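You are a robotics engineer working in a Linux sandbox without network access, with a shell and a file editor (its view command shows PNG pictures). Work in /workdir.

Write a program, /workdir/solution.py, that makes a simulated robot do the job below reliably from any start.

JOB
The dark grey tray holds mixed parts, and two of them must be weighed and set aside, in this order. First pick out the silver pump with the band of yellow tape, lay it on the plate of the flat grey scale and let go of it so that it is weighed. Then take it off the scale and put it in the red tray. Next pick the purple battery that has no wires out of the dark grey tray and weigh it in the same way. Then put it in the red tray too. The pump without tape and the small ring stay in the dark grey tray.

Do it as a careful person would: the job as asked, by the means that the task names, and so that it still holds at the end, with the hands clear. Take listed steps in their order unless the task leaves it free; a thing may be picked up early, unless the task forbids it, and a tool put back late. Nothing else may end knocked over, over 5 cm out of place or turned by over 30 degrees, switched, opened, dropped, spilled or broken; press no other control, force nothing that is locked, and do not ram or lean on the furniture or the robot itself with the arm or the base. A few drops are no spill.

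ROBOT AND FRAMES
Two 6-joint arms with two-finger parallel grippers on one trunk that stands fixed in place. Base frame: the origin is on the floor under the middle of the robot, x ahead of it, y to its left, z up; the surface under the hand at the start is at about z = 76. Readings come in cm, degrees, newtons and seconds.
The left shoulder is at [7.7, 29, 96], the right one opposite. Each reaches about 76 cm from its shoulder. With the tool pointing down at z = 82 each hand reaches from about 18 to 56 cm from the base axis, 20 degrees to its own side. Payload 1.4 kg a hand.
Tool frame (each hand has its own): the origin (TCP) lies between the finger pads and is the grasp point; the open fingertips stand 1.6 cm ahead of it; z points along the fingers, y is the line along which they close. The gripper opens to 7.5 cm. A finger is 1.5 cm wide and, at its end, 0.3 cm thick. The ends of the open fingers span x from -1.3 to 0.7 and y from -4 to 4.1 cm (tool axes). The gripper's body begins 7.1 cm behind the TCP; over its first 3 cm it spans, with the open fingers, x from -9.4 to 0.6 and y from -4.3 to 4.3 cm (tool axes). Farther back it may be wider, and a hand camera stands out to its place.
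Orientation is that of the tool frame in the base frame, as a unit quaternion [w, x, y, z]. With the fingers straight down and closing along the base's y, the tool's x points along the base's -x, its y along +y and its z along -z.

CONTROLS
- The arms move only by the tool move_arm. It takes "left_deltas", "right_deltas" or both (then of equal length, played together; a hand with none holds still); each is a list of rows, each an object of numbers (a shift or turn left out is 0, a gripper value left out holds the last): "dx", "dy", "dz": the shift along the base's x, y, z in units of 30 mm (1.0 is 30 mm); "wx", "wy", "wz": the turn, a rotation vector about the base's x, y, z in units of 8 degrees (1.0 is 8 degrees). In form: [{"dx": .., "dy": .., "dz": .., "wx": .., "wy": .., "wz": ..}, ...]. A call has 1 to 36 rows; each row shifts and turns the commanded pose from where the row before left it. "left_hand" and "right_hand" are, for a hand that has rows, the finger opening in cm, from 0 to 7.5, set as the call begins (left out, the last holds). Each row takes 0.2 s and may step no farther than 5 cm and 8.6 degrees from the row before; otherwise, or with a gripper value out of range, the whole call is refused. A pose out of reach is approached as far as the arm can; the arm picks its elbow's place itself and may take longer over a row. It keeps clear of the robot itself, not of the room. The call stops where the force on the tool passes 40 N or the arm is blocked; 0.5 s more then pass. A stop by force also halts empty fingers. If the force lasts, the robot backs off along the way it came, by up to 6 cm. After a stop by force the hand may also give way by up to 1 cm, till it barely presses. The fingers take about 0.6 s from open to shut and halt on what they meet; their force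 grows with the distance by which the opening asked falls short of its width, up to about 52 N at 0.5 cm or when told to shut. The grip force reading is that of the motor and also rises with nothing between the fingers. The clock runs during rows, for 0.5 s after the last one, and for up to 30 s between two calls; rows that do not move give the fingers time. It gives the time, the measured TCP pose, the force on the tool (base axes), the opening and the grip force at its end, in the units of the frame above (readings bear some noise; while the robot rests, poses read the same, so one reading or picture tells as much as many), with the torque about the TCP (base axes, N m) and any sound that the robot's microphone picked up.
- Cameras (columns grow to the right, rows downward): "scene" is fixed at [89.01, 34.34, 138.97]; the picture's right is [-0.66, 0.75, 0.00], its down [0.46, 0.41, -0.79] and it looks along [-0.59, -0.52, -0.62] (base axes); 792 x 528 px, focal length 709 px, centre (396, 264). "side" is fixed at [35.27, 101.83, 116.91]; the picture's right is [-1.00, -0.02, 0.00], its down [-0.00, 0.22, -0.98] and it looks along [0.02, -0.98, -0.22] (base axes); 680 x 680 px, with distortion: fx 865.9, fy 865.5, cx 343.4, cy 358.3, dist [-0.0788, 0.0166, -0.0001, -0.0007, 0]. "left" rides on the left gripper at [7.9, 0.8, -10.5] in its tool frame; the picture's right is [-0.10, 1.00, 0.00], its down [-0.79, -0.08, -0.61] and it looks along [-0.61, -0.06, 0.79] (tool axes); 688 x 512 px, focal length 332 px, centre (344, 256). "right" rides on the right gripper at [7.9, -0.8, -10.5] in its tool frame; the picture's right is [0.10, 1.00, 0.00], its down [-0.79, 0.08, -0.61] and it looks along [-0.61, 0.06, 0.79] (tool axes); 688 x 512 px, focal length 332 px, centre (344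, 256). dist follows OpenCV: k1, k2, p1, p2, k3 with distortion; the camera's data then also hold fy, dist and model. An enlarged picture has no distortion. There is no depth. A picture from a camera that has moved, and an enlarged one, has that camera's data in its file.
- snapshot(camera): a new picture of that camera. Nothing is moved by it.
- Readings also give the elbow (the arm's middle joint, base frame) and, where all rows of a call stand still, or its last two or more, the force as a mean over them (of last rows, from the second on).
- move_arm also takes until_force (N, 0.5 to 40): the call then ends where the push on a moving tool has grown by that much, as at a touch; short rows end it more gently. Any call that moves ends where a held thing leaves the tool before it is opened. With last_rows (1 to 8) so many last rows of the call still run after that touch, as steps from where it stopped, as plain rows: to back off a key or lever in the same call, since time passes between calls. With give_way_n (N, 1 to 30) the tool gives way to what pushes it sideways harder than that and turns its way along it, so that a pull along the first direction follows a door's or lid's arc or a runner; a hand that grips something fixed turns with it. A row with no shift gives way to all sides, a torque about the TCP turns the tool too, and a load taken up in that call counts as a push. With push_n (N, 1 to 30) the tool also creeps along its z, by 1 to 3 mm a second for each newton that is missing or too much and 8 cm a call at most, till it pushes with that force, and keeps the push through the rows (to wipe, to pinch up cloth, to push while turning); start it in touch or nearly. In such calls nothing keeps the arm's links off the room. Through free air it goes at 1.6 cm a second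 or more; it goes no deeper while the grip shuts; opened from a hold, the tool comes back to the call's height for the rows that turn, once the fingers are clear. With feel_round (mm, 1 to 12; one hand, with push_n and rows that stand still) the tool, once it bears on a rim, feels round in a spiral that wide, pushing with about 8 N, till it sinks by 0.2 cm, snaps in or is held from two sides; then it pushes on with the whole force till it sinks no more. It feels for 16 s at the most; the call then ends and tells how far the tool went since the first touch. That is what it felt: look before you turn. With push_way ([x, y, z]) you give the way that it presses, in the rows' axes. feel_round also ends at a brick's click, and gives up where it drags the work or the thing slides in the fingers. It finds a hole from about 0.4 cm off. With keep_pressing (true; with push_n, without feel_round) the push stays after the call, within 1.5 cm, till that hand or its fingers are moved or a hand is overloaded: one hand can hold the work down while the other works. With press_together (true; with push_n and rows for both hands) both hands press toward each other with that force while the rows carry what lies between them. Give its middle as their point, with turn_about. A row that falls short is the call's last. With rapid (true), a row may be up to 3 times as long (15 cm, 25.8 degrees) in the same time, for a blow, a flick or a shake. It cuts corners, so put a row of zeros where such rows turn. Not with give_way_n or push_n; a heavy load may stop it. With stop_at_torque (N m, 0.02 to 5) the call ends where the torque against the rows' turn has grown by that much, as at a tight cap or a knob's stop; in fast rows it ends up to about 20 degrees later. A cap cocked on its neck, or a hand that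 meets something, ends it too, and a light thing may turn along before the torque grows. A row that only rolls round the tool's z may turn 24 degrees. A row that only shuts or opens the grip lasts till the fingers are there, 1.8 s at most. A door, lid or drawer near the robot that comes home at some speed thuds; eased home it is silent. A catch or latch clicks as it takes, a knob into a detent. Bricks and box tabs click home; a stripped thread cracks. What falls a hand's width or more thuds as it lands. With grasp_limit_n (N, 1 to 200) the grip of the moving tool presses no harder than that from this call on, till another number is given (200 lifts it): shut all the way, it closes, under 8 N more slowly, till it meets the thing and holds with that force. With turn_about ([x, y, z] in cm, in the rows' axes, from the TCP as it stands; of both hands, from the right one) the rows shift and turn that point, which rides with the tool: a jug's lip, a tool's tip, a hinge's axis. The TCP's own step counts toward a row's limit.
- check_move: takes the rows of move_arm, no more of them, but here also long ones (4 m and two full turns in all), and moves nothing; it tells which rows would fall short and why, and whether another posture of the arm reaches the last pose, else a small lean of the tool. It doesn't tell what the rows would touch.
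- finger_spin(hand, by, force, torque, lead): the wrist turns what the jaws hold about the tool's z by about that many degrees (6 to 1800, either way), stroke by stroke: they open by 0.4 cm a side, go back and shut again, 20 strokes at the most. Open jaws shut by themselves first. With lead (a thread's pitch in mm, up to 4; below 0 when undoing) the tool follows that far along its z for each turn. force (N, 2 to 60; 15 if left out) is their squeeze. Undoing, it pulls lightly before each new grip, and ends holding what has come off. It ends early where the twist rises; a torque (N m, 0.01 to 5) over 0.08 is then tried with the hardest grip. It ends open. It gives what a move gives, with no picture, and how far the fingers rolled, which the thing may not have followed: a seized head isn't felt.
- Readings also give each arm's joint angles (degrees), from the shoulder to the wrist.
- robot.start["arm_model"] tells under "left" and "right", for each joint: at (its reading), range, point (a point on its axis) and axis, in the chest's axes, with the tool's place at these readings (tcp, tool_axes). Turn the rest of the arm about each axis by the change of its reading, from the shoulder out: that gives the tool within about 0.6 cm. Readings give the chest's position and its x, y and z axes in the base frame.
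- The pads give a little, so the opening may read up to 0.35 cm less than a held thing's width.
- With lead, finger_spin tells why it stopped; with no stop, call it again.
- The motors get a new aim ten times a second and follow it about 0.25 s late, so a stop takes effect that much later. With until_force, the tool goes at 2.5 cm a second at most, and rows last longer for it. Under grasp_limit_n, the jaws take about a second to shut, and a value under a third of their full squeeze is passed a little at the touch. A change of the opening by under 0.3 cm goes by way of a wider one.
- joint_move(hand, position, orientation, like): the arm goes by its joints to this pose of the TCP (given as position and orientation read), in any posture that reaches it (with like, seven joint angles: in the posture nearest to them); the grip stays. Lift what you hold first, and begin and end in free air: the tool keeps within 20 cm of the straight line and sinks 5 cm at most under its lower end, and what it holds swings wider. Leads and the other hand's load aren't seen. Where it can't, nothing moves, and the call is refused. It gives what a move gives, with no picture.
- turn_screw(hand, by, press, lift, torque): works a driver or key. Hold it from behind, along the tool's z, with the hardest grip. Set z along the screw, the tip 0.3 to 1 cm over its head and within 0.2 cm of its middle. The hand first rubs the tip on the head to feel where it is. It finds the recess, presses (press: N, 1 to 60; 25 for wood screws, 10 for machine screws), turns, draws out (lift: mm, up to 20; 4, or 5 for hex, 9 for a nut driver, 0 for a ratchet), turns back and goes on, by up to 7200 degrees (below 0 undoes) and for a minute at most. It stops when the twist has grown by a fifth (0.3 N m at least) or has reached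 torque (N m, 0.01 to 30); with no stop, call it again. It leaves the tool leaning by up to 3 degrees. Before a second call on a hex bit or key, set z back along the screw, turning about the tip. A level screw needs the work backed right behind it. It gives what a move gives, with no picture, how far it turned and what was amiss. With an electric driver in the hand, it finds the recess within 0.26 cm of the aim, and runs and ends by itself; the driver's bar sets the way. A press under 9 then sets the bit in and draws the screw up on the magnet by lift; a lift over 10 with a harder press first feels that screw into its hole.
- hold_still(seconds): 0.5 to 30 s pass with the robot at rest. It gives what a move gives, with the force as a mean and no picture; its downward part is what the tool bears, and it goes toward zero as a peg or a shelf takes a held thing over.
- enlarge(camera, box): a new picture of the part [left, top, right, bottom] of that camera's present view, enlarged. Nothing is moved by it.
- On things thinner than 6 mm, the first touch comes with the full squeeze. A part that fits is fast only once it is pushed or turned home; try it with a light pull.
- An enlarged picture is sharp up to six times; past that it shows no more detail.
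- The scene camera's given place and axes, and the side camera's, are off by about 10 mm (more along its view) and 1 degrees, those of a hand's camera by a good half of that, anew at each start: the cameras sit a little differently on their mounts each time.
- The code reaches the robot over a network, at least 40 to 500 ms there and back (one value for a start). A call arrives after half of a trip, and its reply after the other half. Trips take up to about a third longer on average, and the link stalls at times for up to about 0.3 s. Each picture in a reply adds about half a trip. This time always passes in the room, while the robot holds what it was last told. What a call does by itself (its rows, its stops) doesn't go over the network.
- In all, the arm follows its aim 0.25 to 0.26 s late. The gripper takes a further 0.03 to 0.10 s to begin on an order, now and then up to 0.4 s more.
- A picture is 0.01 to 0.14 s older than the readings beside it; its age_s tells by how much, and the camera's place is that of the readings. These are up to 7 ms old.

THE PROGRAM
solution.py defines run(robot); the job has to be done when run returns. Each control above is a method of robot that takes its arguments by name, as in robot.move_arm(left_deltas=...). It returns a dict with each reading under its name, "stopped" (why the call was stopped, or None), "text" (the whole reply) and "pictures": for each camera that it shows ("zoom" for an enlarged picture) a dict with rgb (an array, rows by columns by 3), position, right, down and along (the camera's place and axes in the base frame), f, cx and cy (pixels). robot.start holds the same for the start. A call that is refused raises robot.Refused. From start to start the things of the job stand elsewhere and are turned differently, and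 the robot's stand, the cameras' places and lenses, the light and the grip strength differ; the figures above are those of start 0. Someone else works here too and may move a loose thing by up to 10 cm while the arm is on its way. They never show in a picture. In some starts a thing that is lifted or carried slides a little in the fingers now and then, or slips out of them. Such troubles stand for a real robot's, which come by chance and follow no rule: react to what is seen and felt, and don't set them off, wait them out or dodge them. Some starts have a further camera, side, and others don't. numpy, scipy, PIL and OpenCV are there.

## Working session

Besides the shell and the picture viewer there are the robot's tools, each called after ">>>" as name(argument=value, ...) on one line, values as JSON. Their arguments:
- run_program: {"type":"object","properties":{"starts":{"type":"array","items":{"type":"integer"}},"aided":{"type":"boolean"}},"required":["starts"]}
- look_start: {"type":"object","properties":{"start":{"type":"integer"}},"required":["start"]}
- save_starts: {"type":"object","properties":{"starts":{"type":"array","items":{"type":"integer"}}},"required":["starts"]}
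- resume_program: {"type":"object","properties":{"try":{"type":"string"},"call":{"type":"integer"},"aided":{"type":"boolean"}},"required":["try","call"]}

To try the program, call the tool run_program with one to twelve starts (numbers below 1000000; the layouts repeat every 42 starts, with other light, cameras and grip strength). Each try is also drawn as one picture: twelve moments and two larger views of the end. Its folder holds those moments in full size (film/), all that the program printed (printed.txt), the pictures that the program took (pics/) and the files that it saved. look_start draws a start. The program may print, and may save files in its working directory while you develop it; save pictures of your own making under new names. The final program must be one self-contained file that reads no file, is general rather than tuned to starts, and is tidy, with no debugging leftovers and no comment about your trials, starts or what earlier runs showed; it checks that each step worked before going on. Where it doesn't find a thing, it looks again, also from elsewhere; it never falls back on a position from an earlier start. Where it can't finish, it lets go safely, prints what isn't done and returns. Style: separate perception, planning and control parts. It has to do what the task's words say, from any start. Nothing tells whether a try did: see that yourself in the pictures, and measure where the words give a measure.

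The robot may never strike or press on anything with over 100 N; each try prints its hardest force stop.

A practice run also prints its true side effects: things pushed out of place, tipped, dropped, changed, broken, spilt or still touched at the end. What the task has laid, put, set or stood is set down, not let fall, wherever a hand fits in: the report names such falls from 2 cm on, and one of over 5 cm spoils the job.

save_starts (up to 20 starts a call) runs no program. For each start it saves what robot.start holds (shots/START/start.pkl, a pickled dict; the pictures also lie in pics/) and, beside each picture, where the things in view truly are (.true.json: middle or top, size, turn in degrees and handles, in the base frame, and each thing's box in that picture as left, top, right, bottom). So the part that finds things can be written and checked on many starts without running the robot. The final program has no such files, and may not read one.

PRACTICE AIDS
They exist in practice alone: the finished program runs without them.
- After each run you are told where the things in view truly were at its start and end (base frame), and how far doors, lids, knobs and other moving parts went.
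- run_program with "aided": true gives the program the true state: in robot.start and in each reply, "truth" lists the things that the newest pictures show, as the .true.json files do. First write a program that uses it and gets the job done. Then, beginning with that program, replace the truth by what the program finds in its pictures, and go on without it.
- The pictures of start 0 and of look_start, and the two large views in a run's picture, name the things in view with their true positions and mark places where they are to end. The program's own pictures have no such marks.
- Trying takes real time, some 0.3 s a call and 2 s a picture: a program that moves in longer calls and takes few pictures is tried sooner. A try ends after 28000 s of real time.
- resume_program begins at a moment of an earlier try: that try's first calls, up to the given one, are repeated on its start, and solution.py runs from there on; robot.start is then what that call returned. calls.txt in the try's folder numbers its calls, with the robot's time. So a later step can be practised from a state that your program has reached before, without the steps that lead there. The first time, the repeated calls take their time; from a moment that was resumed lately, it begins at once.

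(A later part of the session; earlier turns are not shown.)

View /tmp/b.png

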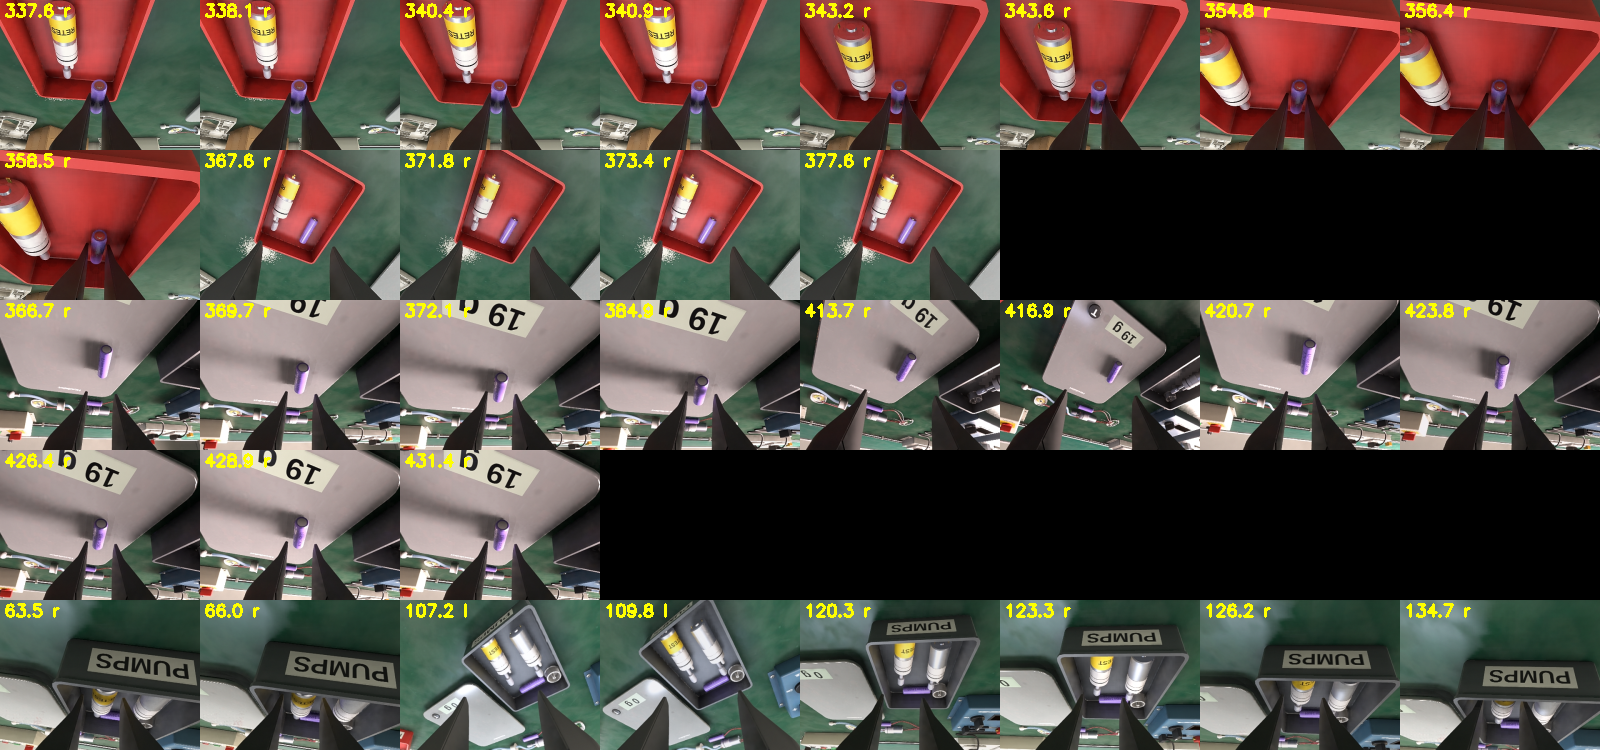

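```bash
cd /workdir/dev; cat common.py; echo ------; cat rp.py; echo -----; sed -n '/^class Eye/,/def sweep/p' ../solution.py; sed -n '/^def agreement/,/^class Eye/p' ../solution.py; ls ../runs/054_start57119; tail -5 ../runs/054_start57119/calls.txt
```

```text
import pickle, json, glob, os, numpy as np, cv2
def load(s): return pickle.load(open(f'/workdir/shots/{s}/start.pkl','rb'))
def truth(s):
    T={}
    for f in glob.glob(f'/workdir/shots/{s}/pics/*.true.json'):
        for t in json.load(open(f))['things']: T[t['name']]=t
    return T
def mosaic(ims,cols,path,labels=None):
    h=max(i.shape[0] for i in ims); w=max(i.shape[1] for i in ims)
    rows=(len(ims)+cols-1)//cols
    M=np.zeros((rows*h,cols*w,3),np.uint8)
    for k,i in enumerate(ims):
        i=np.ascontiguousarray(i).copy()
        if labels: cv2.putText(i,str(labels[k]),(4,16),0,0.55,(255,255,0),2)
        M[k//cols*h:k//cols*h+i.shape[0],k%cols*w:k%cols*w+i.shape[1]]=i
    cv2.imwrite(path,M[...,::-1])
def data(run): return pickle.load(open(f'/workdir/runs/{run}/data.pkl','rb'))
------
"""Replay of logged perception calls."""
from common import *; from sol import *; import sol
np.set_printoptions(precision=2,suppress=True,linewidth=220)
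_C={}
def log(run):
    if run not in _C:
        _C.clear(); _C[run]=pickle.load(open(f'/workdir/runs/{run}/log.pkl','rb'))
    return _C[run]
def shot(run,k):
    s=dict(log(run)['shots'][k]); s['rgb']=cv2.imdecode(s['rgb'],1); return s
def state(run,st):
    sc=Scene(); named={o.name:o for o in sc.fixtures+sc.parts+[Bench,sc.bystander]}
    def ob(o):
        if isinstance(o,list): return [ob(x) for x in o]
        if isinstance(o,tuple) and o and isinstance(o[0],str):
            if o[0]=='pic':
                P=Picture(shot(run,o[1])); P.k=o[1]; P.hidden=np.unpackbits(o[2]).reshape(P.hidden.shape)>0; return P
            x=named[o[1]]
            if o[0]=='fix':
                if x is not Bench: x.place=o[2]
            else: x.holder=ob(o[2]); x.local=o[3]
            return x
        return o
    e=object.__new__(Eye); e.__dict__.update({k:ob(v) for k,v in st['eye'].items()})
    return e,[ob(a) for a in st['args']]
def calls(run,name=None,pic=None):
    return [c for c in log(run)['calls'] if (name is None or c[0]==name) and (pic is None or (isinstance(c[1]['args'][0],tuple) and c[1]['args'][0][1]==pic))]
def dots(im,P,placing,pts,col,Z=1):
    for u,v in P.pixels(apply(placing,pts[:,:3])):
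        cv2.circle(im,(int(((u+.5)*Z-.5)*8),int(((v+.5)*Z-.5)*8)),6,col,-1,cv2.LINE_AA,3)
def overlay(run,pic,Z=1,crop=None,post=True):
    im=cv2.resize(shot(run,pic)['rgb'],None,fx=Z,fy=Z,interpolation=cv2.INTER_CUBIC); c0=None
    for c in calls(run,pic=pic):
        e,a=state(run,c[2] if post else c[1]); P=a[0]; o=a[1]; cam=e.camera(P)
        if c[0]=='held_part':
            pl=inv(e.mount)@towards(inv(a[2]),e.mount[:3,3]); dots(im,P,pl,o.outline(inv(pl)[:3,3]),(0,255,0),Z); c0=P.pixels(pl[:3,3])
        elif isinstance(o,Part):
            if o.holder is not None:
                pl=inv(cam)@towards(o.place,cam[:3,3]); dots(im,P,pl,o.outline(inv(pl)[:3,3]),(0,255,0),Z); c0=P.pixels(pl[:3,3])
        elif o.place is not None: dots(im,P,inv(cam)@o.place,o.outline((inv(o.place)@cam)[:3,3]),(0,255,255),Z)
    if crop and c0 is not None:
        x,y=np.clip(c0*Z-crop/2,0,np.array(im.shape[1::-1])-crop).astype(int); im=im[y:y+crop,x:x+crop]
    return im
def show(items,cols=3,Z=1,crop=None,path='/tmp/a.png',scale=1):
    ims=[overlay(r,k,Z,crop) for r,k in items]
    if scale!=1: ims=[cv2.resize(i,None,fx=scale,fy=scale,interpolation=cv2.INTER_AREA) for i in ims]
    mosaic(ims,cols,path,[f'{r} {k}' for r,k in items])
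if __name__=='__main__':
    import sys
    items=[];opt=dict()
    for a in sys.argv[1:]:
        if '=' in a: k,v=a.split('='); opt[k]=eval(v)
        elif '_' in a: run=a
        else: items.append((run,int(a)))
    show(items,**opt)
-----
class Eye:
    """A hand's camera. It knows how it sits on the gripper, and how far the hand is off its readings."""

    def __init__(self, tool, picture):
        self.reported_mount = self.mount = inv(tool) @ picture.reported
        self.error = np.zeros(6)
        self.anchor = self.anchored_at = None
        self.gains = self._white_balance(picture)

    def _white_balance(self, picture):
        """The gains that make the gripper look grey."""
        _, green, blue = picture.smooth[picture.cover(inv(self.mount), gripper_lumps(WIDE_OPEN), 0)].T
        cast = np.median((blue + 1) / (green + 1))
        excess = cast / np.clip(cast, *MILD_CAST)
        return excess, 1, 1 / excess

    def read_tool(self, picture):
        return picture.reported @ inv(self.reported_mount)

    def camera(self, picture):
        return corrected(self.read_tool(picture), self.error) @ self.mount

    def calibrate(self, pictures):
        """Finds the camera's true place from the wide-open fingers in its pictures."""
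        def placing(change):
            return inv(corrected(self.reported_mount, change))

        result = fit([View(picture, placing, finger_outline(WIDE_OPEN), []) for picture in pictures],
                     [0.5, 0.5, 0.5, 0.35, 0.35, 0.35])
        self.mount = corrected(self.reported_mount, result.change)
        return result.support > 0.7

    def past_gripper(self, picture, opening):
        return picture.masked(picture.cover(inv(self.mount), gripper_lumps(opening), 3))

    # ---- trays and scale ----

    def _fit_fixture(self, picture, fixture, guess, looseness):
        """Fits the hand's error in height and tilt together with the fixture's place and heading."""
        tool = self.read_tool(picture)
        distance, angle = apart(tool, self.anchored_at) if self.anchor else (99, 99)
        sag, tilt = min(0.55, 0.12 + 0.02 * distance + 0.004 * angle), min(2.5, 0.4 + 0.05 * distance + 0.02 * angle)
        spread = np.hypot([sag, sag, sag, tilt, tilt, tilt], np.array([1, 1, 0, 0, 0, 3]) * looseness)
        eye = (inv(guess) @ self.camera(picture))[:3, 3]

        def placing(change):
            camera = corrected(tool, self.error + change * HAND_SHARE) @ self.mount
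            return inv(camera) @ corrected(guess, change * (1 - HAND_SHARE))

        probes = [(points, picture.colours[colour]) for points, colour in fixture.probes(eye)]
        result = fit([View(picture, placing, fixture.outline(eye), probes)], spread)
        face = [(fixture.face, picture.colours[fixture.finish])]
        return result._replace(tint=picture.tint(placing(result.change), face, unseen=0.01))

    def _accept(self, picture, fixture, guess, result):
        self.error = self.error + result.change * HAND_SHARE
        self.anchor, self.anchored_at = fixture, self.read_tool(picture)
        fixture.place = corrected(guess, result.change * (1 - HAND_SHARE))

    def track(self, picture, fixture):
        """Finds a fixture near its known place, and corrects the hand's pose by it."""
        for looseness in (0.15, 0.9) if self.anchor is fixture else (0.9,):
            result = self._fit_fixture(picture, fixture, fixture.place, looseness)
            if result.support > 0.62 and result.tint > 0.65 * fixture.purity and result.shown > 0.2:
                self._accept(picture, fixture, fixture.place, result)
                return True
        return False

    def detect(self, picture, fixture, strict=False):
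        """Finds a fixture anywhere in the picture. Only a strict look, from near by, is to be trusted."""
        found = [(self._fit_fixture(picture, fixture, guess, 1.2), guess) for guess in self._scan(picture, fixture)]
        found = [(result, guess) for result, guess in found if result.support > 0.77 and result.shown > 0.62
                 and result.tint > fixture.purity and result.score > (0.98 if strict else 0.89)]
        if not found:
            return False
        result, guess = max(found, key=best_score)
        known = fixture.place
        self._accept(picture, fixture, guess, result)
        if isinstance(fixture, Scale):
            reverse = self._button_contrast(picture, fixture) < 0
        else:
            reverse = known is not None and known[:3, 0] @ fixture.place[:3, 0] < 0
        if reverse:
            fixture.place = fixture.place @ spin(2, 180)
        return True

    def _scan(self, picture, fixture):
        """A few likely places for a fixture, by a coarse sweep over the bench."""
        camera = self.camera(picture)
        middles = grid(np.arange(15, 80, 1.4), np.arange(-65, 65, 1.4), [BENCH_Z])
        middles = middles[norm(middles - camera[:3, 3], axis=1) < 75]
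        above = np.array([0, 0, 40.0])
        signature = [(points, picture.colours[colour]) for points, colour in fixture.signature(above)]
        core = [(grid([-3.5, 0, 3.5], [-3.5, 0, 3.5], [fixture.height]), signature[0][1])]
        filled = picture.tint(inv(camera) @ pose(position=middles), core, unseen=1)
        middles = middles[np.argsort(-filled)[:min(2000, int((filled > 0.62).sum()))]]
        if not len(middles):
            return []
        spot, yaw = grid(np.arange(len(middles)), np.arange(0, 180, 9)).T
        places = flat_pose(*middles[spot.astype(int)].T, yaw)
        poses = inv(camera) @ places
        score = (picture.nearness(poses, fixture.ring(-0.1, step=1.2), 5)[0].mean(-1)
                 + picture.tint(poses, signature, unseen=1))
        guesses = []
        while len(guesses) < 3 and score.max() > 1.15:
            guesses.append(places[score.argmax()])
            score[norm(places[:, :3, 3] - guesses[-1][:3, 3], axis=1) < 4] = 0
        return guesses

    def _button_contrast(self, picture, scale):
        """Above 0 if the dark tare button lies at the scale's -x end; unseen, it is taken to face the robot."""
        shades = []
        for place in (scale.place, scale.place @ spin(2, 180)):
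            placing = inv(self.camera(picture)) @ place
            points = [rounded_box([size, size], 0.9 * size, 0, 0.3)[:, :3] + scale.button for size in (0.65, 1.7)]
            (row, column, seen), (ring_row, ring_column, _) = [picture.index(picture.pixels(apply(placing, each)))
                                                               for each in points]
            ratio = np.median(picture.smooth[row, column]) / (np.median(picture.smooth[ring_row, ring_column]) + 1)
            shades.append(ratio if seen.all() else 0.85)
        return shades[1] - shades[0] + 0.05 * scale.place[:2, 0] @ unit(scale.place[:2, 3])

    # ---- parts ----

    @staticmethod
    def _part_view(picture, camera, part, place):
        eye = camera[:3, 3]
        outline = part.outline(apply(inv(towards(place, eye)), eye[None])[0] if place.ndim == 2 else UP)
        return View(picture, lambda change: inv(camera) @ towards(place @ lying(change), eye), outline,
                    [(points, picture.colours[colour]) for points, colour in part.probes()])

    @staticmethod
    def _patches(picture, part):
        """The most striking patches of the part's colour: their middle pixels and their areas."""
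        mask = ((picture.colours[part.colour] > 0.9) & ~picture.hidden).astype(np.uint8)
        mask = cv2.morphologyEx(mask, cv2.MORPH_CLOSE, np.ones((3, 3), np.uint8))
        _, labels, stats, middles = cv2.connectedComponentsWithStats(mask)
        strength = np.bincount(labels[mask > 0], np.ptp(picture.smooth[mask > 0], axis=1) ** 2)
        return [(middles[k], stats[k, cv2.CC_STAT_AREA]) for k in 1 + np.argsort(-strength[1:])[:12]]

    def _within(self, picture, holder, fixtures):
        """The picture without what the trays and the scale may hide of a part in or on this holder."""
        for each in fixtures:
            placing = inv(self.camera(picture)) @ each.place
            if each is holder and isinstance(each, Tray):
                picture = picture.masked(~picture.cover(placing, [each.ring(-each.wall, step=0.2)[:, :3]], 0))
            elif each is not holder and each.height > holder.floor and not isinstance(holder, Tray):
                picture = picture.masked(picture.cover(placing, [each.ring(0.1, step=0.2)[:, :3]], 2))
        return picture

    def track_part(self, picture, part, fixtures, sure_of_height=True, may_be_hidden=False):
        """Finds a part near its known place."""
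        picture, camera = self._within(picture, part.holder, fixtures), self.camera(picture)
        level = abs(part.local[2, 0]) < 0.05 and sure_of_height
        result = fit([self._part_view(picture, camera, part, part.place)],
                     [0.4, 0.4, 0.03 if level else 0.4, 5, 0.3 if level else 3])
        if result.shown < 0.25:
            return may_be_hidden
        if result.support < 0.4 or result.tint < part.purity:
            return False
        part.local = part.local @ lying(result.change)
        if level:
            part.local[2, 3] = (part.local[2, 3] + 3 * (part.holder.floor + part.radius)) / 4
        return True

    def _best_place(self, picture, part, places, doubts=0.0):
        """The best fit of a part from among many level places, and its pose. It may also lie on something."""
        camera = self.camera(picture)

        def refine(guess, spread, handicap=0.0):
            result = fit([self._part_view(picture, camera, part, guess)], spread, rounds=6, crowd=200)
            return result._replace(score=result.score - handicap), guess

        score = agreement([self._part_view(picture, camera, part, places)], np.zeros(5), 3) - doubts
        first = places[score.argmax()]
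        second = places[np.argmax(score * (places[:, :3, 0] @ first[:3, 0] < 0.8))]
        level = max((refine(guess, [0.35, 0.35, 0.03, 6, 0.3]) for guess in (first, second)), key=best_score)
        result, guess = max(level, refine(level[1], [0.7, 0.7, 0.8, 10, 10], 0.25), key=best_score)
        return result, guess @ lying(result.change)

    def sweep(self, picture, part, tray, others):
def agreement(views, changes, reach):
    """How well the edges and colours agree with each of the changed poses."""
    total = 0
    for picture, placing, outline, probes in views:
        poses = placing(changes)
        total = total + picture.nearness(poses, outline, reach)[0].mean(-1) + 0.6 * picture.tint(poses, probes)
    return total / len(views)


def fit(views, spread, rounds=9, crowd=400):
    """The likeliest change of a pose, given the edges and colours in some pictures.

    In each view, placing(changes) gives the shape's poses in the camera's frame. `spread` is the size of
    change expected beforehand. An annealed random search is followed by least squares.
    """
    spread = np.asarray(spread, float)
    size, rng = len(spread), np.random.default_rng(0)

    def slopes(view, change):
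        nearby = change + np.vstack([np.zeros(size), 0.01 * np.diag(spread)])
        here, normal = view.picture.draw(view.placing(nearby), view.outline)
        return here[0], normal[0], 100 * ((here[1:] - here[0]) * normal[0]).sum(-1).T

    def rate(changes, reach):
        return agreement(views, changes, reach) - 0.004 * ((changes / spread) ** 2).sum(-1)

    def polish(change):
        for reach in (2, 1.5, 1.2, 1, 1):
            stiffness, pull = np.eye(size), -change / spread
            for view in views:
                here, normal, slope = slopes(view, change)
                offset, weight = view.picture.edge_offsets(here, normal, reach)
                stiffness = stiffness + 0.5 * slope.T @ (slope * weight[:, None])
                pull = pull + 0.5 * slope.T @ (offset * weight)
            change = change + spread * np.linalg.solve(stiffness, pull)
        near, seen = np.hstack([view.picture.nearness(view.placing(change), view.outline, 1.5) for view in views])
        tint = np.mean([view.picture.tint(view.placing(change), view.probes, unseen=0.01) for view in views])
        return Fit(change, (near > 0.5).sum() / max(seen.sum(), 20), tint, seen.mean(), rate(change, 1.0))

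    moves = []
    for view in views:
        here, _, slope = slopes(view, np.zeros(size))
        moves.append(slope[view.picture.index(here)[2]])
    moves = np.vstack(moves)
    if len(moves) < 12:
        return Fit(np.zeros(size), 0.0, 0.0, 0.0, 0.0)
    metric = moves.T @ moves / len(moves)
    changes = spread * rng.normal(size=(3 * crowd, size)) * rng.uniform(0.3, 1.4, (3 * crowd, 1))
    for reach in np.geomspace(np.clip(0.35 * np.sqrt(np.trace(metric)), 2, 12), 1.5, rounds):
        best = changes[np.argsort(-rate(changes, reach))[:crowd // 10]]
        shake = np.linalg.cholesky(inv(metric * size / reach ** 2 + 4 * np.eye(size)))
        steps = rng.normal(size=(crowd, size)) @ shake.T * rng.uniform(0.3, 1.8, (crowd, 1))
        changes = np.vstack([best, np.repeat(best, 10, 0) + spread * steps])
    leaders = changes[np.argsort(-rate(changes, 1.5))[:24:6]]
    return max(map(polish, leaders), key=lambda result: result.score)


def best_score(candidate):
    return candidate[0].score


def towards(places, eye):
    """The poses of a cylinder, rolled so that their z points to the eye."""
    x, position = places[..., :3, 0], places[..., :3, 3]
    y = unit(np.cross(eye - position, x))
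    return pose(np.stack([x, y, np.cross(x, y)], -1), position)


def lying(change):
    """Transform for [x, y, z, yaw, pitch]."""
    return flat_pose(*np.moveaxis(change[..., :4], -1, 0)) @ spin(1, change[..., 4])


class Eye:
calls.txt
film
film.png
pics
printed.txt
solution.py
288 350.7 s snapshot
289 353.0 s move_arm
290 356.4 s move_arm
291 356.5 s snapshot
292 360.9 s move_arm
```

```bash
cd /workdir/dev; cat build.py; cat ../src/devlog.py 2>/dev/null | head -120; ls ../src; cat ed.py
```

```text
import glob,sys
src=''.join(open(f).read() for f in sorted(glob.glob('/workdir/src/[0-9]*.py')))
open('/workdir/dev/sol.py','w').write(src)
if len(sys.argv)>1:
    open('/workdir/solution.py','w').write(src+(open('/workdir/src/devlog.py').read() if sys.argv[1]=='dev' else ''))


# ---- development log ----
import pickle as _pk, time as _tm, traceback as _tb
_L = open('log.txt', 'w')
_S = dict(t=0, truth={}, n=0, shots=[], calls=[], moves=[], last=None)
np.set_printoptions(precision=2, suppress=True, linewidth=220)
def _log(*a):
    print('%6.1f' % _S['t'], *a, file=_L, flush=True)
def _yaw(T): return np.degrees(np.arctan2(T[1, 0], T[0, 0]))
def _p(T): return '(%.2f %.2f %.2f y%.1f p%.1f)' % (*T[:3, 3], _yaw(T), np.degrees(np.arcsin(np.clip(T[2, 0], -1, 1))))
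_N = {'dark grey tray': 'pump tray', 'red tray': 'reject tray', 'scale': 'bench scale', 'taped pump': 'yellow-taped pump', 'bare battery': 'bare battery cell', 'bare pump': 'bare pump'}
def _true(o):
    t = _S['truth'].get(_N.get(o.name))
    if o is Bench: return Bench.place
    if not t: return None
    if isinstance(o, Part): return flat_pose(*t['centre'], t['yaw']) @ flat_pose(-1.29 if o.nozzle else 0, 0, 0, 0)
    return flat_pose(*t['centre'][:2], BENCH_Z, t['yaw'] + 90)
def _cmp(o, holder=None, local=None):
    T = _true(o)
    if T is None: return ''
    if isinstance(o, Part):
        H = _true(holder)
        if H is None: return ''
        if H[:3, 0] @ holder.place[:3, 0] < 0: H = H @ spin(2, 180)
        return 'TRUE ' + _p(inv(H) @ T)
    return 'TRUE ' + _p(T)
class _R:
    def __init__(s, r): s.r = r; s.start = r.start; s.Refused = r.Refused; s._t(r.start)
    def _t(s, rep):
        _S['t'] = rep.get('t', _S['t']); _S['last'] = rep
        for t in rep.get('truth') or []: _S['truth'][t['name']] = t
    def __getattr__(s, n):
        def f(**k):
            rep = getattr(s.r, n)(**k); _S['n'] += 1; s._t(rep)
            odd = [l for l in rep.get('text', '').split('\n') if not l.startswith(('t:', 'left_', 'right_', 'chest', 'left joints', 'right joints', 'truth')) and n != 'snapshot' and len(l) < 400]
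            if odd: _log('#%d' % _S['n'], n, 'TEXT', odd)
            return rep
        return f
def _wrap(cls, name, after):
    o = getattr(cls, name)
    def f(self, *a, **k):
        t0 = _tm.process_time(); pre = _state(self, a) if cls is Eye else None; _F.clear() if cls is Eye else None
        r = o(self, *a, **k)
        after(self, a, r, _tm.process_time() - t0)
        if pre: _S['calls'].append((name, pre, _state(self, a), _S['n'], dict(_S['truth'])))
        return r
    setattr(cls, name, f)
def _obj(o):
    if isinstance(o, Picture): return ('pic', o.k, np.packbits(o.hidden))
    if isinstance(o, Part): return ('part', o.name, _obj(o.holder), None if o.local is None else o.local.copy())
    if isinstance(o, (Tray, Scale)) or o is Bench: return ('fix', o.name, o.place)
    if isinstance(o, list): return [_obj(x) for x in o]
    return o
def _state(e, a): return dict(eye={k: _obj(v) for k, v in e.__dict__.items()}, args=[_obj(x) for x in a])
_pi = Picture.__init__
def _pinit(self, shot, *a):
    _pi(self, shot, *a); self.k = len(_S['shots'])
    _S['shots'].append({**shot, 'rgb': cv2.imencode('.png', shot['rgb'])[1]})
Picture.__init__ = _pinit
_F = []
_fit = fit
def fit(*a, **k):
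    r = _fit(*a, **k); _F.append('%.0f/%.0f/%.0f' % (100 * r.support, 100 * r.tint, 100 * r.shown)); return r
_wrap(Eye, 'calibrate', lambda s, a, r, t: _log('calibrate', r, _F, difference(s.mount, s.reported_mount)))
for _n in ('track', 'detect'):
    _wrap(Eye, _n, lambda s, a, r, t, _n=_n: _log(' ', _n, 'pic%d' % a[0].k, a[1].name, r, ' '.join(_F), *((_p(a[1].place), _cmp(a[1]), 'err', s.error) if r else ()), '%.1fs' % t))
_wrap(Eye, 'track_part', lambda s, a, r, t: _log('  track_part', 'pic%d' % a[0].k, r, ' '.join(_F), _p(a[1].local), _cmp(a[1], a[1].holder)))
_wrap(Eye, 'detect_part', lambda s, a, r, t: _log('  detect_part', 'pic%d' % a[0].k, a[1].name, ' '.join(_F), *[(x[0].name, _p(x[1]), _cmp(a[1], x[0])) for x in r], '%.1fs' % t))
_wrap(Eye, 'held_part', lambda s, a, r, t: _log('  held_part', 'pic%d' % a[0].k, ' '.join(_F), 'KEPT' if r is a[2] else _p(a[2] @ inv(r))))
_wrap(Eye, 'sweep', lambda s, a, r, t: _log('  sweep', 'pic%d' % a[0].k, r, ' '.join(_F), r and (_p(a[1].local), _cmp(a[1], a[2]))))
_wrap(Eye, 'roll_scores', lambda s, a, r, t: _log('  roll_scores', 'pic%d' % a[0].k, ' '.join(_F), ROLLS[r.argmax()], '%.2f' % r.max(), 'TRUE', _S['truth'].get('bare pump', {}).get('tilt')))
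_wrap(Job, 'measure_roll', lambda s, a, r, t: _log('ROLL', r, 'TRUE', _S['truth'].get('bare pump', {}).get('tilt')))
def _still(s, a, r, t):
    region = a[0][0].cover(inv(a[2] @ s.mount), a[1].lumps(), 8)
    _log('STILL', 'pic%d' % a[0][0].k, a[1].name, r, '%.3f' % np.corrcoef([p.smooth[region].ravel() for p in a[0]]).min())
_wrap(Eye, 'is_still', _still)
_wrap(Eye, 'clutter', lambda s, a, r, t: _log('  clutter', len(r)))
def _ori(T):
    R = T[:3, :3] @ DOWN[:3, :3]; y, r, p = Rotation.from_matrix(R).as_euler('ZXY', degrees=True); return '[%.2f %.2f %.2f yaw%.1f roll%.1f pitch%.1f]' % (*T[:3, 3], y, r, -p)
_wrap(Planner, 'grasp', lambda s, a, r, t: _log('PLAN grasp', a[0].name, '->', a[1].name, r and (r.hand.name, _ori(r.approach), 'open %.2f' % r.opening, r.hand.arm.joints(a[0].place @ r.approach)), '%.1fs' % t))
_wrap(Planner, 'regrasp', lambda s, a, r, t: _log('PLAN regrasp', a[2], r[0] and (r[0].hand.name, _ori(r[0].approach), _ori(r[1] @ r[0].hold), _p(r[1])), '%.1fs' % t))
_wrap(Planner, 'laying', lambda s, a, r, t: _log('PLAN laying', a[2].name, None if r is None else (_p(r), _ori(a[2].place @ r @ a[0].hold), a[0].arm.joints(a[2].place @ r @ a[0].hold)), '%.1fs' % t))
_wrap(Hand, 'follow', lambda s, a, r, t: _log('#%d' % _S['n'], s.name[0], len(a[0]), _ori(s.place), 'lag', difference(s.read, s.command), 'w%.2f' % s.width, 'g%.0f' % _S['last'][s.name + '_gripper_force'], 'F', np.round(_S['last'][s.name + '_wrist_force'])))
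_wrap(Hand, 'follow', lambda s, a, r, t: _S['moves'].append((s.name, _S['n'], s.arm.joints(np.array(a[0])), s.arm.joints(s.read), s.load and s.load.name)))
def _enter(cls, name):
    o = getattr(cls, name)
    def f(self, *a, **k):
        _log('>', name, *[x.name if hasattr(x, 'name') else _ori(x) if getattr(x, 'shape', 0) == (4, 4) else x for x in a if not isinstance(x, Picture)])
        return o(self, *a, **k)
    setattr(cls, name, f)
_wrap(Planner, 'escape', lambda s, a, r, t: _log('PLAN escape', r))
for _n in ('deliver', 'pick', 'lay', 'locate', 'find', 'look_at', 'put_back', 'rests_on'): _enter(Job, _n)
for _n in ('touch_down', 'nudge', 'park', 'sink', 'lift_off'): _enter(Hand, _n)
def _watch(s, a, r, t):
    if 'truth' in s.robot.start:
        s.robot.snapshot(camera=s.name)
        _log('   WATCH', r, *[(n[:6], _S['truth'][n]['centre'], _S['truth'][n]['yaw'], _S['truth'][n].get('tilt')) for n in ('yellow-taped pump', 'bare battery cell', 'bare pump') if n in _S['truth']])
for _n in ('set_fingers', 'rise', 'touch_down', 'lift_off'): _wrap(Hand, _n, _watch)
_si = Setback.__init__
def _sinit(s, *a): _si(s, *a); _log('SETBACK', *a)
Setback.__init__ = _sinit
_run = run
def run(robot):
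    try:
        _run(_R(robot))
    except Exception:
        _log(_tb.format_exc()); raise
    finally:
        _log('END'); _pk.dump(dict(shots=_S['shots'], calls=_S['calls']), open('log.pkl', 'wb')); _pk.dump(_S['moves'], open('moves.pkl', 'wb'))
10_geometry.py
20_shapes.py
30_perception.py
40_planning.py
50_control.py
devlog.py
droptest.py
rolltest.py
turntest.py
def sub(path, old, new, n=1):
    path='/workdir/'+path
    s=open(path).read(); assert s.count(old)==n,(path,old,s.count(old)); open(path,'w').write(s.replace(old,new))
G='src/10_geometry.py'; S='src/20_shapes.py'; P='src/30_perception.py'; L='src/40_planning.py'; C='src/50_control.py'; D='src/devlog.py'
```

```bash
cd /workdir/dev; cat ../runs/054_start57119/pics/000_right.json; sed -n '/^class Hand/,/def follow/p' ../solution.py; sed -n '/^class Job/,/def grip(/p' ../solution.py; sed -n '/def laying/,/def widest_opening/p' ../solution.py | head -90
```

```text
{"position": [21.46, -16.78, 109.57], "right": [-0.1011, 0.9948, -0.0032], "down": [0.782, 0.0814, 0.6179], "along": [0.615, 0.06, -0.7862], "f": 332.1, "cx": 344.0, "cy": 256.0, "age_s": 0.027}class Hand:
    """One arm with its gripper and camera. Targets are true poses; the eye tells how the readings differ."""

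    def __init__(self, robot, name):
        self.robot, self.name = robot, name
        start = robot.start
        self.arm = Arm(start['arm_model'][name], pose(np.transpose(start['chest axes']), start['chest position']))
        self._note(start)
        self.command = self.read
        self.eye = Eye(self.read, Picture(start['pictures'][name]))
        self.first_picture = Picture(start['pictures'][name], self.eye.gains)
        self.load = self.hold = None

    def _note(self, reply):
        w, x, y, z = reply[self.name + '_orientation']
        self.read = pose(Rotation.from_quat([x, y, z, w]).as_matrix(), reply[self.name + '_position'])
        self.width = reply[self.name + '_gripper_width']

    @property
    def place(self):
        return corrected(self.read, self.eye.error)

    def aim(self, targets):
        """The readings that go with true poses."""
        return corrected(targets, -self.eye.error)

    def strain(self, targets):
        return self.arm.strain(self.aim(targets)) + body_cost(targets)

    def snapshot(self):
        return Picture(self.robot.snapshot(camera=self.name)['pictures'][self.name], self.eye.gains)

    def enlarge(self, box):
        return Picture(self.robot.enlarge(camera=self.name, box=box)['pictures']['zoom'], self.eye.gains)

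    def look(self):
        """A new picture, without the gripper and what it holds."""
        picture = self.eye.past_gripper(self.snapshot(), self.width)
        if self.load:
            return picture.masked(picture.cover(inv(self.hold @ self.eye.mount), self.load.lumps(), 8))
        return picture

    def follow(self, commands, opening=None, **options):
class Job:
    """The steps of the job, each with its checks."""

    def __init__(self, robot):
        self.robot, self.scene = robot, Scene()
        self.hands = [Hand(robot, 'left'), Hand(robot, 'right')]
        self.hand = self.hands[1]
        self.planner, self.misses = Planner(self.hands, self.scene), []
        self.open_steps = [(part, goal) for part in self.scene.parts for goal in (self.scene.scale, self.scene.target)]

    def work(self):
        self.get_ready()
        home = self.note_bystander()
        while self.open_steps:
            self.deliver(*self.open_steps[0])
            self.open_steps, self.misses = self.open_steps[1:], []
        for part in self.scene.parts[:-1]:
            self.open_steps = [(part, self.scene.target)]
            if not self.rests_on(part, self.scene.target):
                self.deliver(part, self.scene.target)
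            self.open_steps = []
        if home:
            self.restore_bystander(*home)

    def use(self, hand):
        """Only one hand at a time is over the work."""
        if hand is not self.hand:
            self.hand.park()
            self.hand = hand

    # ---- looking ----

    def get_ready(self):
        """Moves both hands aside, calibrates their cameras and finds the trays and the scale."""
        for hand in self.hands:
            hand.park()
            pictures = [hand.first_picture, hand.snapshot()]
            hand.eye.calibrate(pictures)
            for picture in pictures:
                self.discover(hand.eye, hand.eye.past_gripper(picture, WIDE_OPEN))
        for fixture in reversed(self.scene.fixtures):
            self.find(fixture)

    def discover(self, eye, picture):
        """Looks in a picture for the fixtures that haven't been seen yet."""
        for fixture in self.scene.fixtures:
            if fixture.place is None:
                eye.detect(picture, fixture)

    def look_at(self, point, distance, side=0, way=-UP):
        """A picture of a point on the bench, or None if no hand can take one."""
        hand, tool = self.planner.view(np.r_[point[:2], BENCH_Z + 1], distance, side, way, self.hand)
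        if hand is None:
            return None
        self.use(hand)
        with suppress(Shortfall):
            hand.travel(tool, None if hand.load else WIDE_OPEN)
        return hand.look()

    def inspect(self, fixture, side=0):
        """A picture with the fixture in its middle, or None if the fixture isn't about where it was."""
        for _ in range(3):
            before = fixture.place[:3, 3]
            picture = self.look_at(before, fixture.viewing_distance, side)
            if picture is None or not self.hand.eye.detect(picture, fixture, strict=True):
                return None
            if norm(fixture.place[:3, 3] - before) < 4:
                return picture
        return None

    def find(self, fixture, side=0):
        """Looks for a fixture where it was last seen, and then all over the bench; gives a near picture."""
        points = SURVEY_POINTS * 2
        if fixture.place is not None:
            for swing in SIDES:
                if picture := self.inspect(fixture, side + swing):
                    return picture
            points = [*(fixture.place[:2, 3] + grid([-7, 7], [-8, 8])), *points]
        for k, point in enumerate(points):
            picture = self.look_at(point, 37, side if k < len(SURVEY_POINTS) else side + 40)
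            if picture and self.hand.eye.detect(picture, fixture) and (picture := self.inspect(fixture, side)):
                return picture
        raise Stuck(f'the {fixture.name} was not found')

    def look_over(self, holder, point, side):
        """A near picture of a fixture, or of a point on the bench."""
        if holder is not Bench:
            return self.find(holder, side)
        picture = self.look_at(point, Tray.viewing_distance, side)
        for fixture in self.scene.fixtures if picture else []:
            self.hand.eye.track(picture, fixture)
        return picture

    def locate(self, part):
        """Looks for a part where it should be, then from other sides and round about; gives a near picture."""
        holder = part.holder or self.scene.source
        expected = (part if part.holder else holder).place[:2, 3]
        looks = [(holder, expected, side) for side in SIDES]
        looks += [(Bench, expected + offset, 0) for offset in grid([-8, 8], [-9, 9])]
        looks += [(fixture, fixture.place[:2, 3], 0) for fixture in self.scene.fixtures]
        looks += [(Bench, point, 0) for point in SURVEY_POINTS]
        followed = []
        while looks:
            holder, point, side = looks.pop(0)
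            picture = self.look_over(holder, point, side)
            sightings = self.hand.eye.detect_part(picture, part, self.scene.fixtures + [Bench]) if picture else []
            for each in sightings:
                if each.holder is holder and (holder is not Bench or norm(each.point - point) < 6):
                    part.holder, part.local = each.holder, each.local
                    return picture
            leads = [each for each in sightings if all(norm(each.point - old) > 3 for old in followed)]
            if leads:
                lead = min(leads, key=lambda each: norm(each.point - expected))
                followed.append(lead.point)
                looks[:0] = [(lead.holder, lead.point, side) for side in SIDES]
        raise Stuck(f'the {part.name} was not found')

    def rests_on(self, part, goal):
        """Whether the part is seen to lie still on the goal for a while, with the hands off it."""
        for _ in range(4):
            self.locate(part)
            if part.holder is not goal or not goal.bears(part):
                return False
            before = part.place[:3, 3]
            self.robot.hold_still(seconds=SETTLING_TIME)
            seen = self.hand.eye.track_part(self.hand.look(), part, self.scene.fixtures)
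            if seen and norm(part.place[:3, 3] - before) < 0.3:
                return True
        return False

    # ---- picking ----

    def deliver(self, part, goal):
        """Takes a part from wherever it lies and lays it on the goal, till it is seen to rest there.

        A part that has been laid there is left alone. One that has fallen there gets two tries at being laid anew.
        """
        for _ in range(ATTEMPTS):
            try:
                self.recover()
                if self.hand.load:
                    self.lay(part, goal)
                elif part.holder is not goal or not goal.bears(part) or len(self.misses) == 1:
                    self.lay(part, self.pick(part, goal))
                if self.rests_on(part, goal):
                    return
            except Setback as setback:
                print(f'Trying anew with the {part.name}: {setback}')
        raise Stuck(f'the {part.name} could not be brought to the {goal.name}')

    def pick(self, part, goal):
        """Lifts the part. Gives where to take it: to the goal, or first to the scale if no grasp goes all the way."""
        picture = self.locate(part)
        clutter = self.hand.eye.clutter(picture, part)
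        for goal, lean in ((goal, EASY_LEAN), (self.scene.scale, EASY_LEAN), (self.scene.scale, part.most_lean)):
            if grasp := self.planner.grasp(part, goal, lean, clutter, self.misses):
                break
        else:
            raise Setback('no grasp is within reach')
        self.grip(part, grasp)
        hand = self.hand
        gripped, escape = hand.place, self.planner.escape(hand, clutter)
        hand.lift_off()
        hand.nudge(shifted(gripped, escape + 1.4 * UP), 0.4)
        self.lift()
        return goal

    def grip(self, part, grasp):
    def layings(self, hand, part, goal, hold, spots):
        """The tool poses that lay a held part on the spots with some roll, and their costs, by spot and roll."""
        rolls = np.array([0, -8, 8, -16, 16])
        tools = spots[:, None] @ spin(0, rolls) @ hold
        cost = np.maximum(hand.strain(tools), hand.strain(shifted(tools, 6 * UP))) + (rolls / 16) ** 2 * 0.7
        if isinstance(goal, Tray):
            near = np.isfinite(cost)
            fingers = self.finger_costs(tools[near], hold, part, goal, [0.3])
            cost[near] += fingers.sum((0, 1)) + self.camera_cost(tools[near], part)
        return tools, cost

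    def later_costs(self, part, goal, spots):
        """For each spot on the scale, the cost of going on from there to the red tray."""
        least = np.full(len(spots), 9.0)
        if goal is self.scene.scale:
            last_spots, last_costs = self.spots(part, self.scene.target)
            for hand in self.hands:
                for yaw, pitch in grid(YAWS[::2], PITCHES[1::2]):
                    hold = hold_poses(part, yaw, 0, pitch)
                    onward = self.layings(hand, part, self.scene.target, hold, last_spots)[1] + last_costs[:, None]
                    cost = np.maximum(hand.strain(spots @ hold), hand.strain(shifted(spots @ hold, 6 * UP)))
                    least = np.minimum(least, cost + 0.4 * (pitch / 35) ** 2 + onward.min(initial=np.inf))
        return least - least.min(initial=9.0)

    def grasp(self, part, goal, lean, clutter, misses):
        """The best grasp for taking the part to the goal, or None."""
        yaw, pitch, step, roll = grid(YAWS, PITCHES, np.arange(-4, 5), np.linspace(-lean, lean, 7)).T
        by_ends = yaw % 180 > 0
        offset = step * np.where(by_ends, 0.1, 0.18 * part.half)
        holds = hold_poses(part, yaw, offset, pitch, roll)
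        tools = part.place @ spin(0, roll) @ holds
        fingers, gaps = self.spread(tools, holds, part, FINGER_GAPS, clutter)
        comfort = (fingers + self.sight_cost(tools, part) + self.camera_cost(tools, part)
                   + np.where(by_ends, 3 + 3 * offset ** 2, 0.25 * offset ** 2)
                   + 0.4 * (pitch / 35) ** 2 + 0.5 * (roll / EASY_LEAN) ** 2 + miss_cost(tools, misses))
        care = 3 if part.holder is self.scene.source else 1
        spots, spot_costs = self.spots(part, goal)
        spot_costs = spot_costs + self.later_costs(part, goal, spots)
        choices = []
        for hand in self.hands:
            cost = care * (comfort + hand.strain(tools) / 2 + hand.strain(shifted(tools, 6 * UP)) / 2)
            for kind in grid(YAWS, PITCHES):
                alike = (yaw == kind[0]) & (pitch == kind[1])
                if np.isfinite(cost[alike]).any():
                    onward = self.layings(hand, part, goal, hold_poses(part, kind[0], 0, kind[1]), spots)[1]
                    cost[alike] += (onward + spot_costs[:, None]).min(initial=np.inf)
            choices.append((cost.min(), hand, cost.argmin()))
        cost, hand, k = min(choices, key=lambda choice: choice[0])
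        return make_grasp(hand, part, holds[k], roll[k], gaps[k]) if np.isfinite(cost) else None

    def regrasp(self, part, home, angle, clutter, misses):
        """A grasp, and the pose in its tray to lay a pump down in, that turn it back by the angle or by some of it.

        The fingers lean one way to take it and the other way to lay it on one of its flats, near its home.
        If it lies too near a wall for that, it is only moved towards the middle.
        """
        tray, leans = part.holder, np.linspace(-TURNING_LEAN, TURNING_LEAN, 11)
        steps = angle - np.sign(angle) * np.arange(0, abs(angle) + part.flat / 3, part.flat)
        options = grid(YAWS[::2], TURNING_PITCHES, np.linspace(-1.6, 1.6, 5), leans, np.linspace(0, 1, 5), steps)
        yaw, pitch, offset, first, aside, step = options[np.abs(options[:, 3] + options[:, 5]) <= TURNING_LEAN].T
        last, lean = first + step, np.maximum(np.abs(first), np.abs(first + step))
        holds = hold_poses(part, yaw, offset, pitch, lean, deeper=0.3)
        spots = shifted(home, -np.outer(aside, np.clip(home[:3, 3] @ home[:3, 1], -3, 3) * home[:3, 1])) @ spin(0, last)
        stages = [part.place @ spin(0, first) @ holds, tray.place @ spots @ holds]
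        inward = np.abs(part.local[:3, 3] @ home[:3, 1]) - np.abs(spots[:, :3, 3] @ home[:3, 1])
        is_useless = (step != angle) & (np.abs(step) < part.flat / 3) & (inward < 1)
        still_to_do = 2.5 * np.abs(angle - step) / part.flat + 2 * (step != angle) * (1 - aside)
        cost = (np.where(is_useless, np.inf, still_to_do) + 0.5 * offset ** 2
                + (first ** 2 + 2 * last ** 2) / TURNING_LEAN ** 2 + miss_cost(stages[0], misses))
        spreads = [self.spread(tools, holds, part, TURNING_GAPS, clutter) for tools in stages]
        for tools, (fingers, _) in zip(stages, spreads):
            room = fingers + self.camera_cost(tools, part)
            cost += np.where(room > 2, 3 * room, room) + self.sight_cost(tools, part) / 2
        costs = np.array([cost + sum(hand.strain(tools) for tools in stages) + hand.strain(shifted(stages[0], 6 * UP))
                          for hand in self.hands])
        which, k = np.unravel_index(costs.argmin(), costs.shape)
        if not np.isfinite(costs.min()):
            return None, None
        return make_grasp(self.hands[which], part, holds[k], first[k], spreads[0][1][k]), spots[k]

    def escape(self, hand, clutter):
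        """The level shift along the finger pads that takes a gripped part clear of its neighbours."""
        part, steps = hand.load, np.linspace(-1.6, 1.6, 9)
        shifts = np.outer(steps, unit(np.cross(hand.place[:3, 1], UP)))
        skin = part.skin(np.linspace(-part.half, part.half + part.nozzle, 12), [-90, 0, 90])
        body = apply(shifted(part.place, shifts), skin)
        fingers = self.finger_costs(shifted(hand.place, shifts), hand.hold, part, part.holder, [0], clutter)
        cost = (pinch(self.clearance(body, part, part.holder).min(-1), 1.0) + fingers.sum((0, 1))
                + 0.5 * pinch(clutter_distance(body, part.holder, clutter), 2.4))
        return shifts[np.argmin(cost + 0.1 * np.abs(steps))]
```

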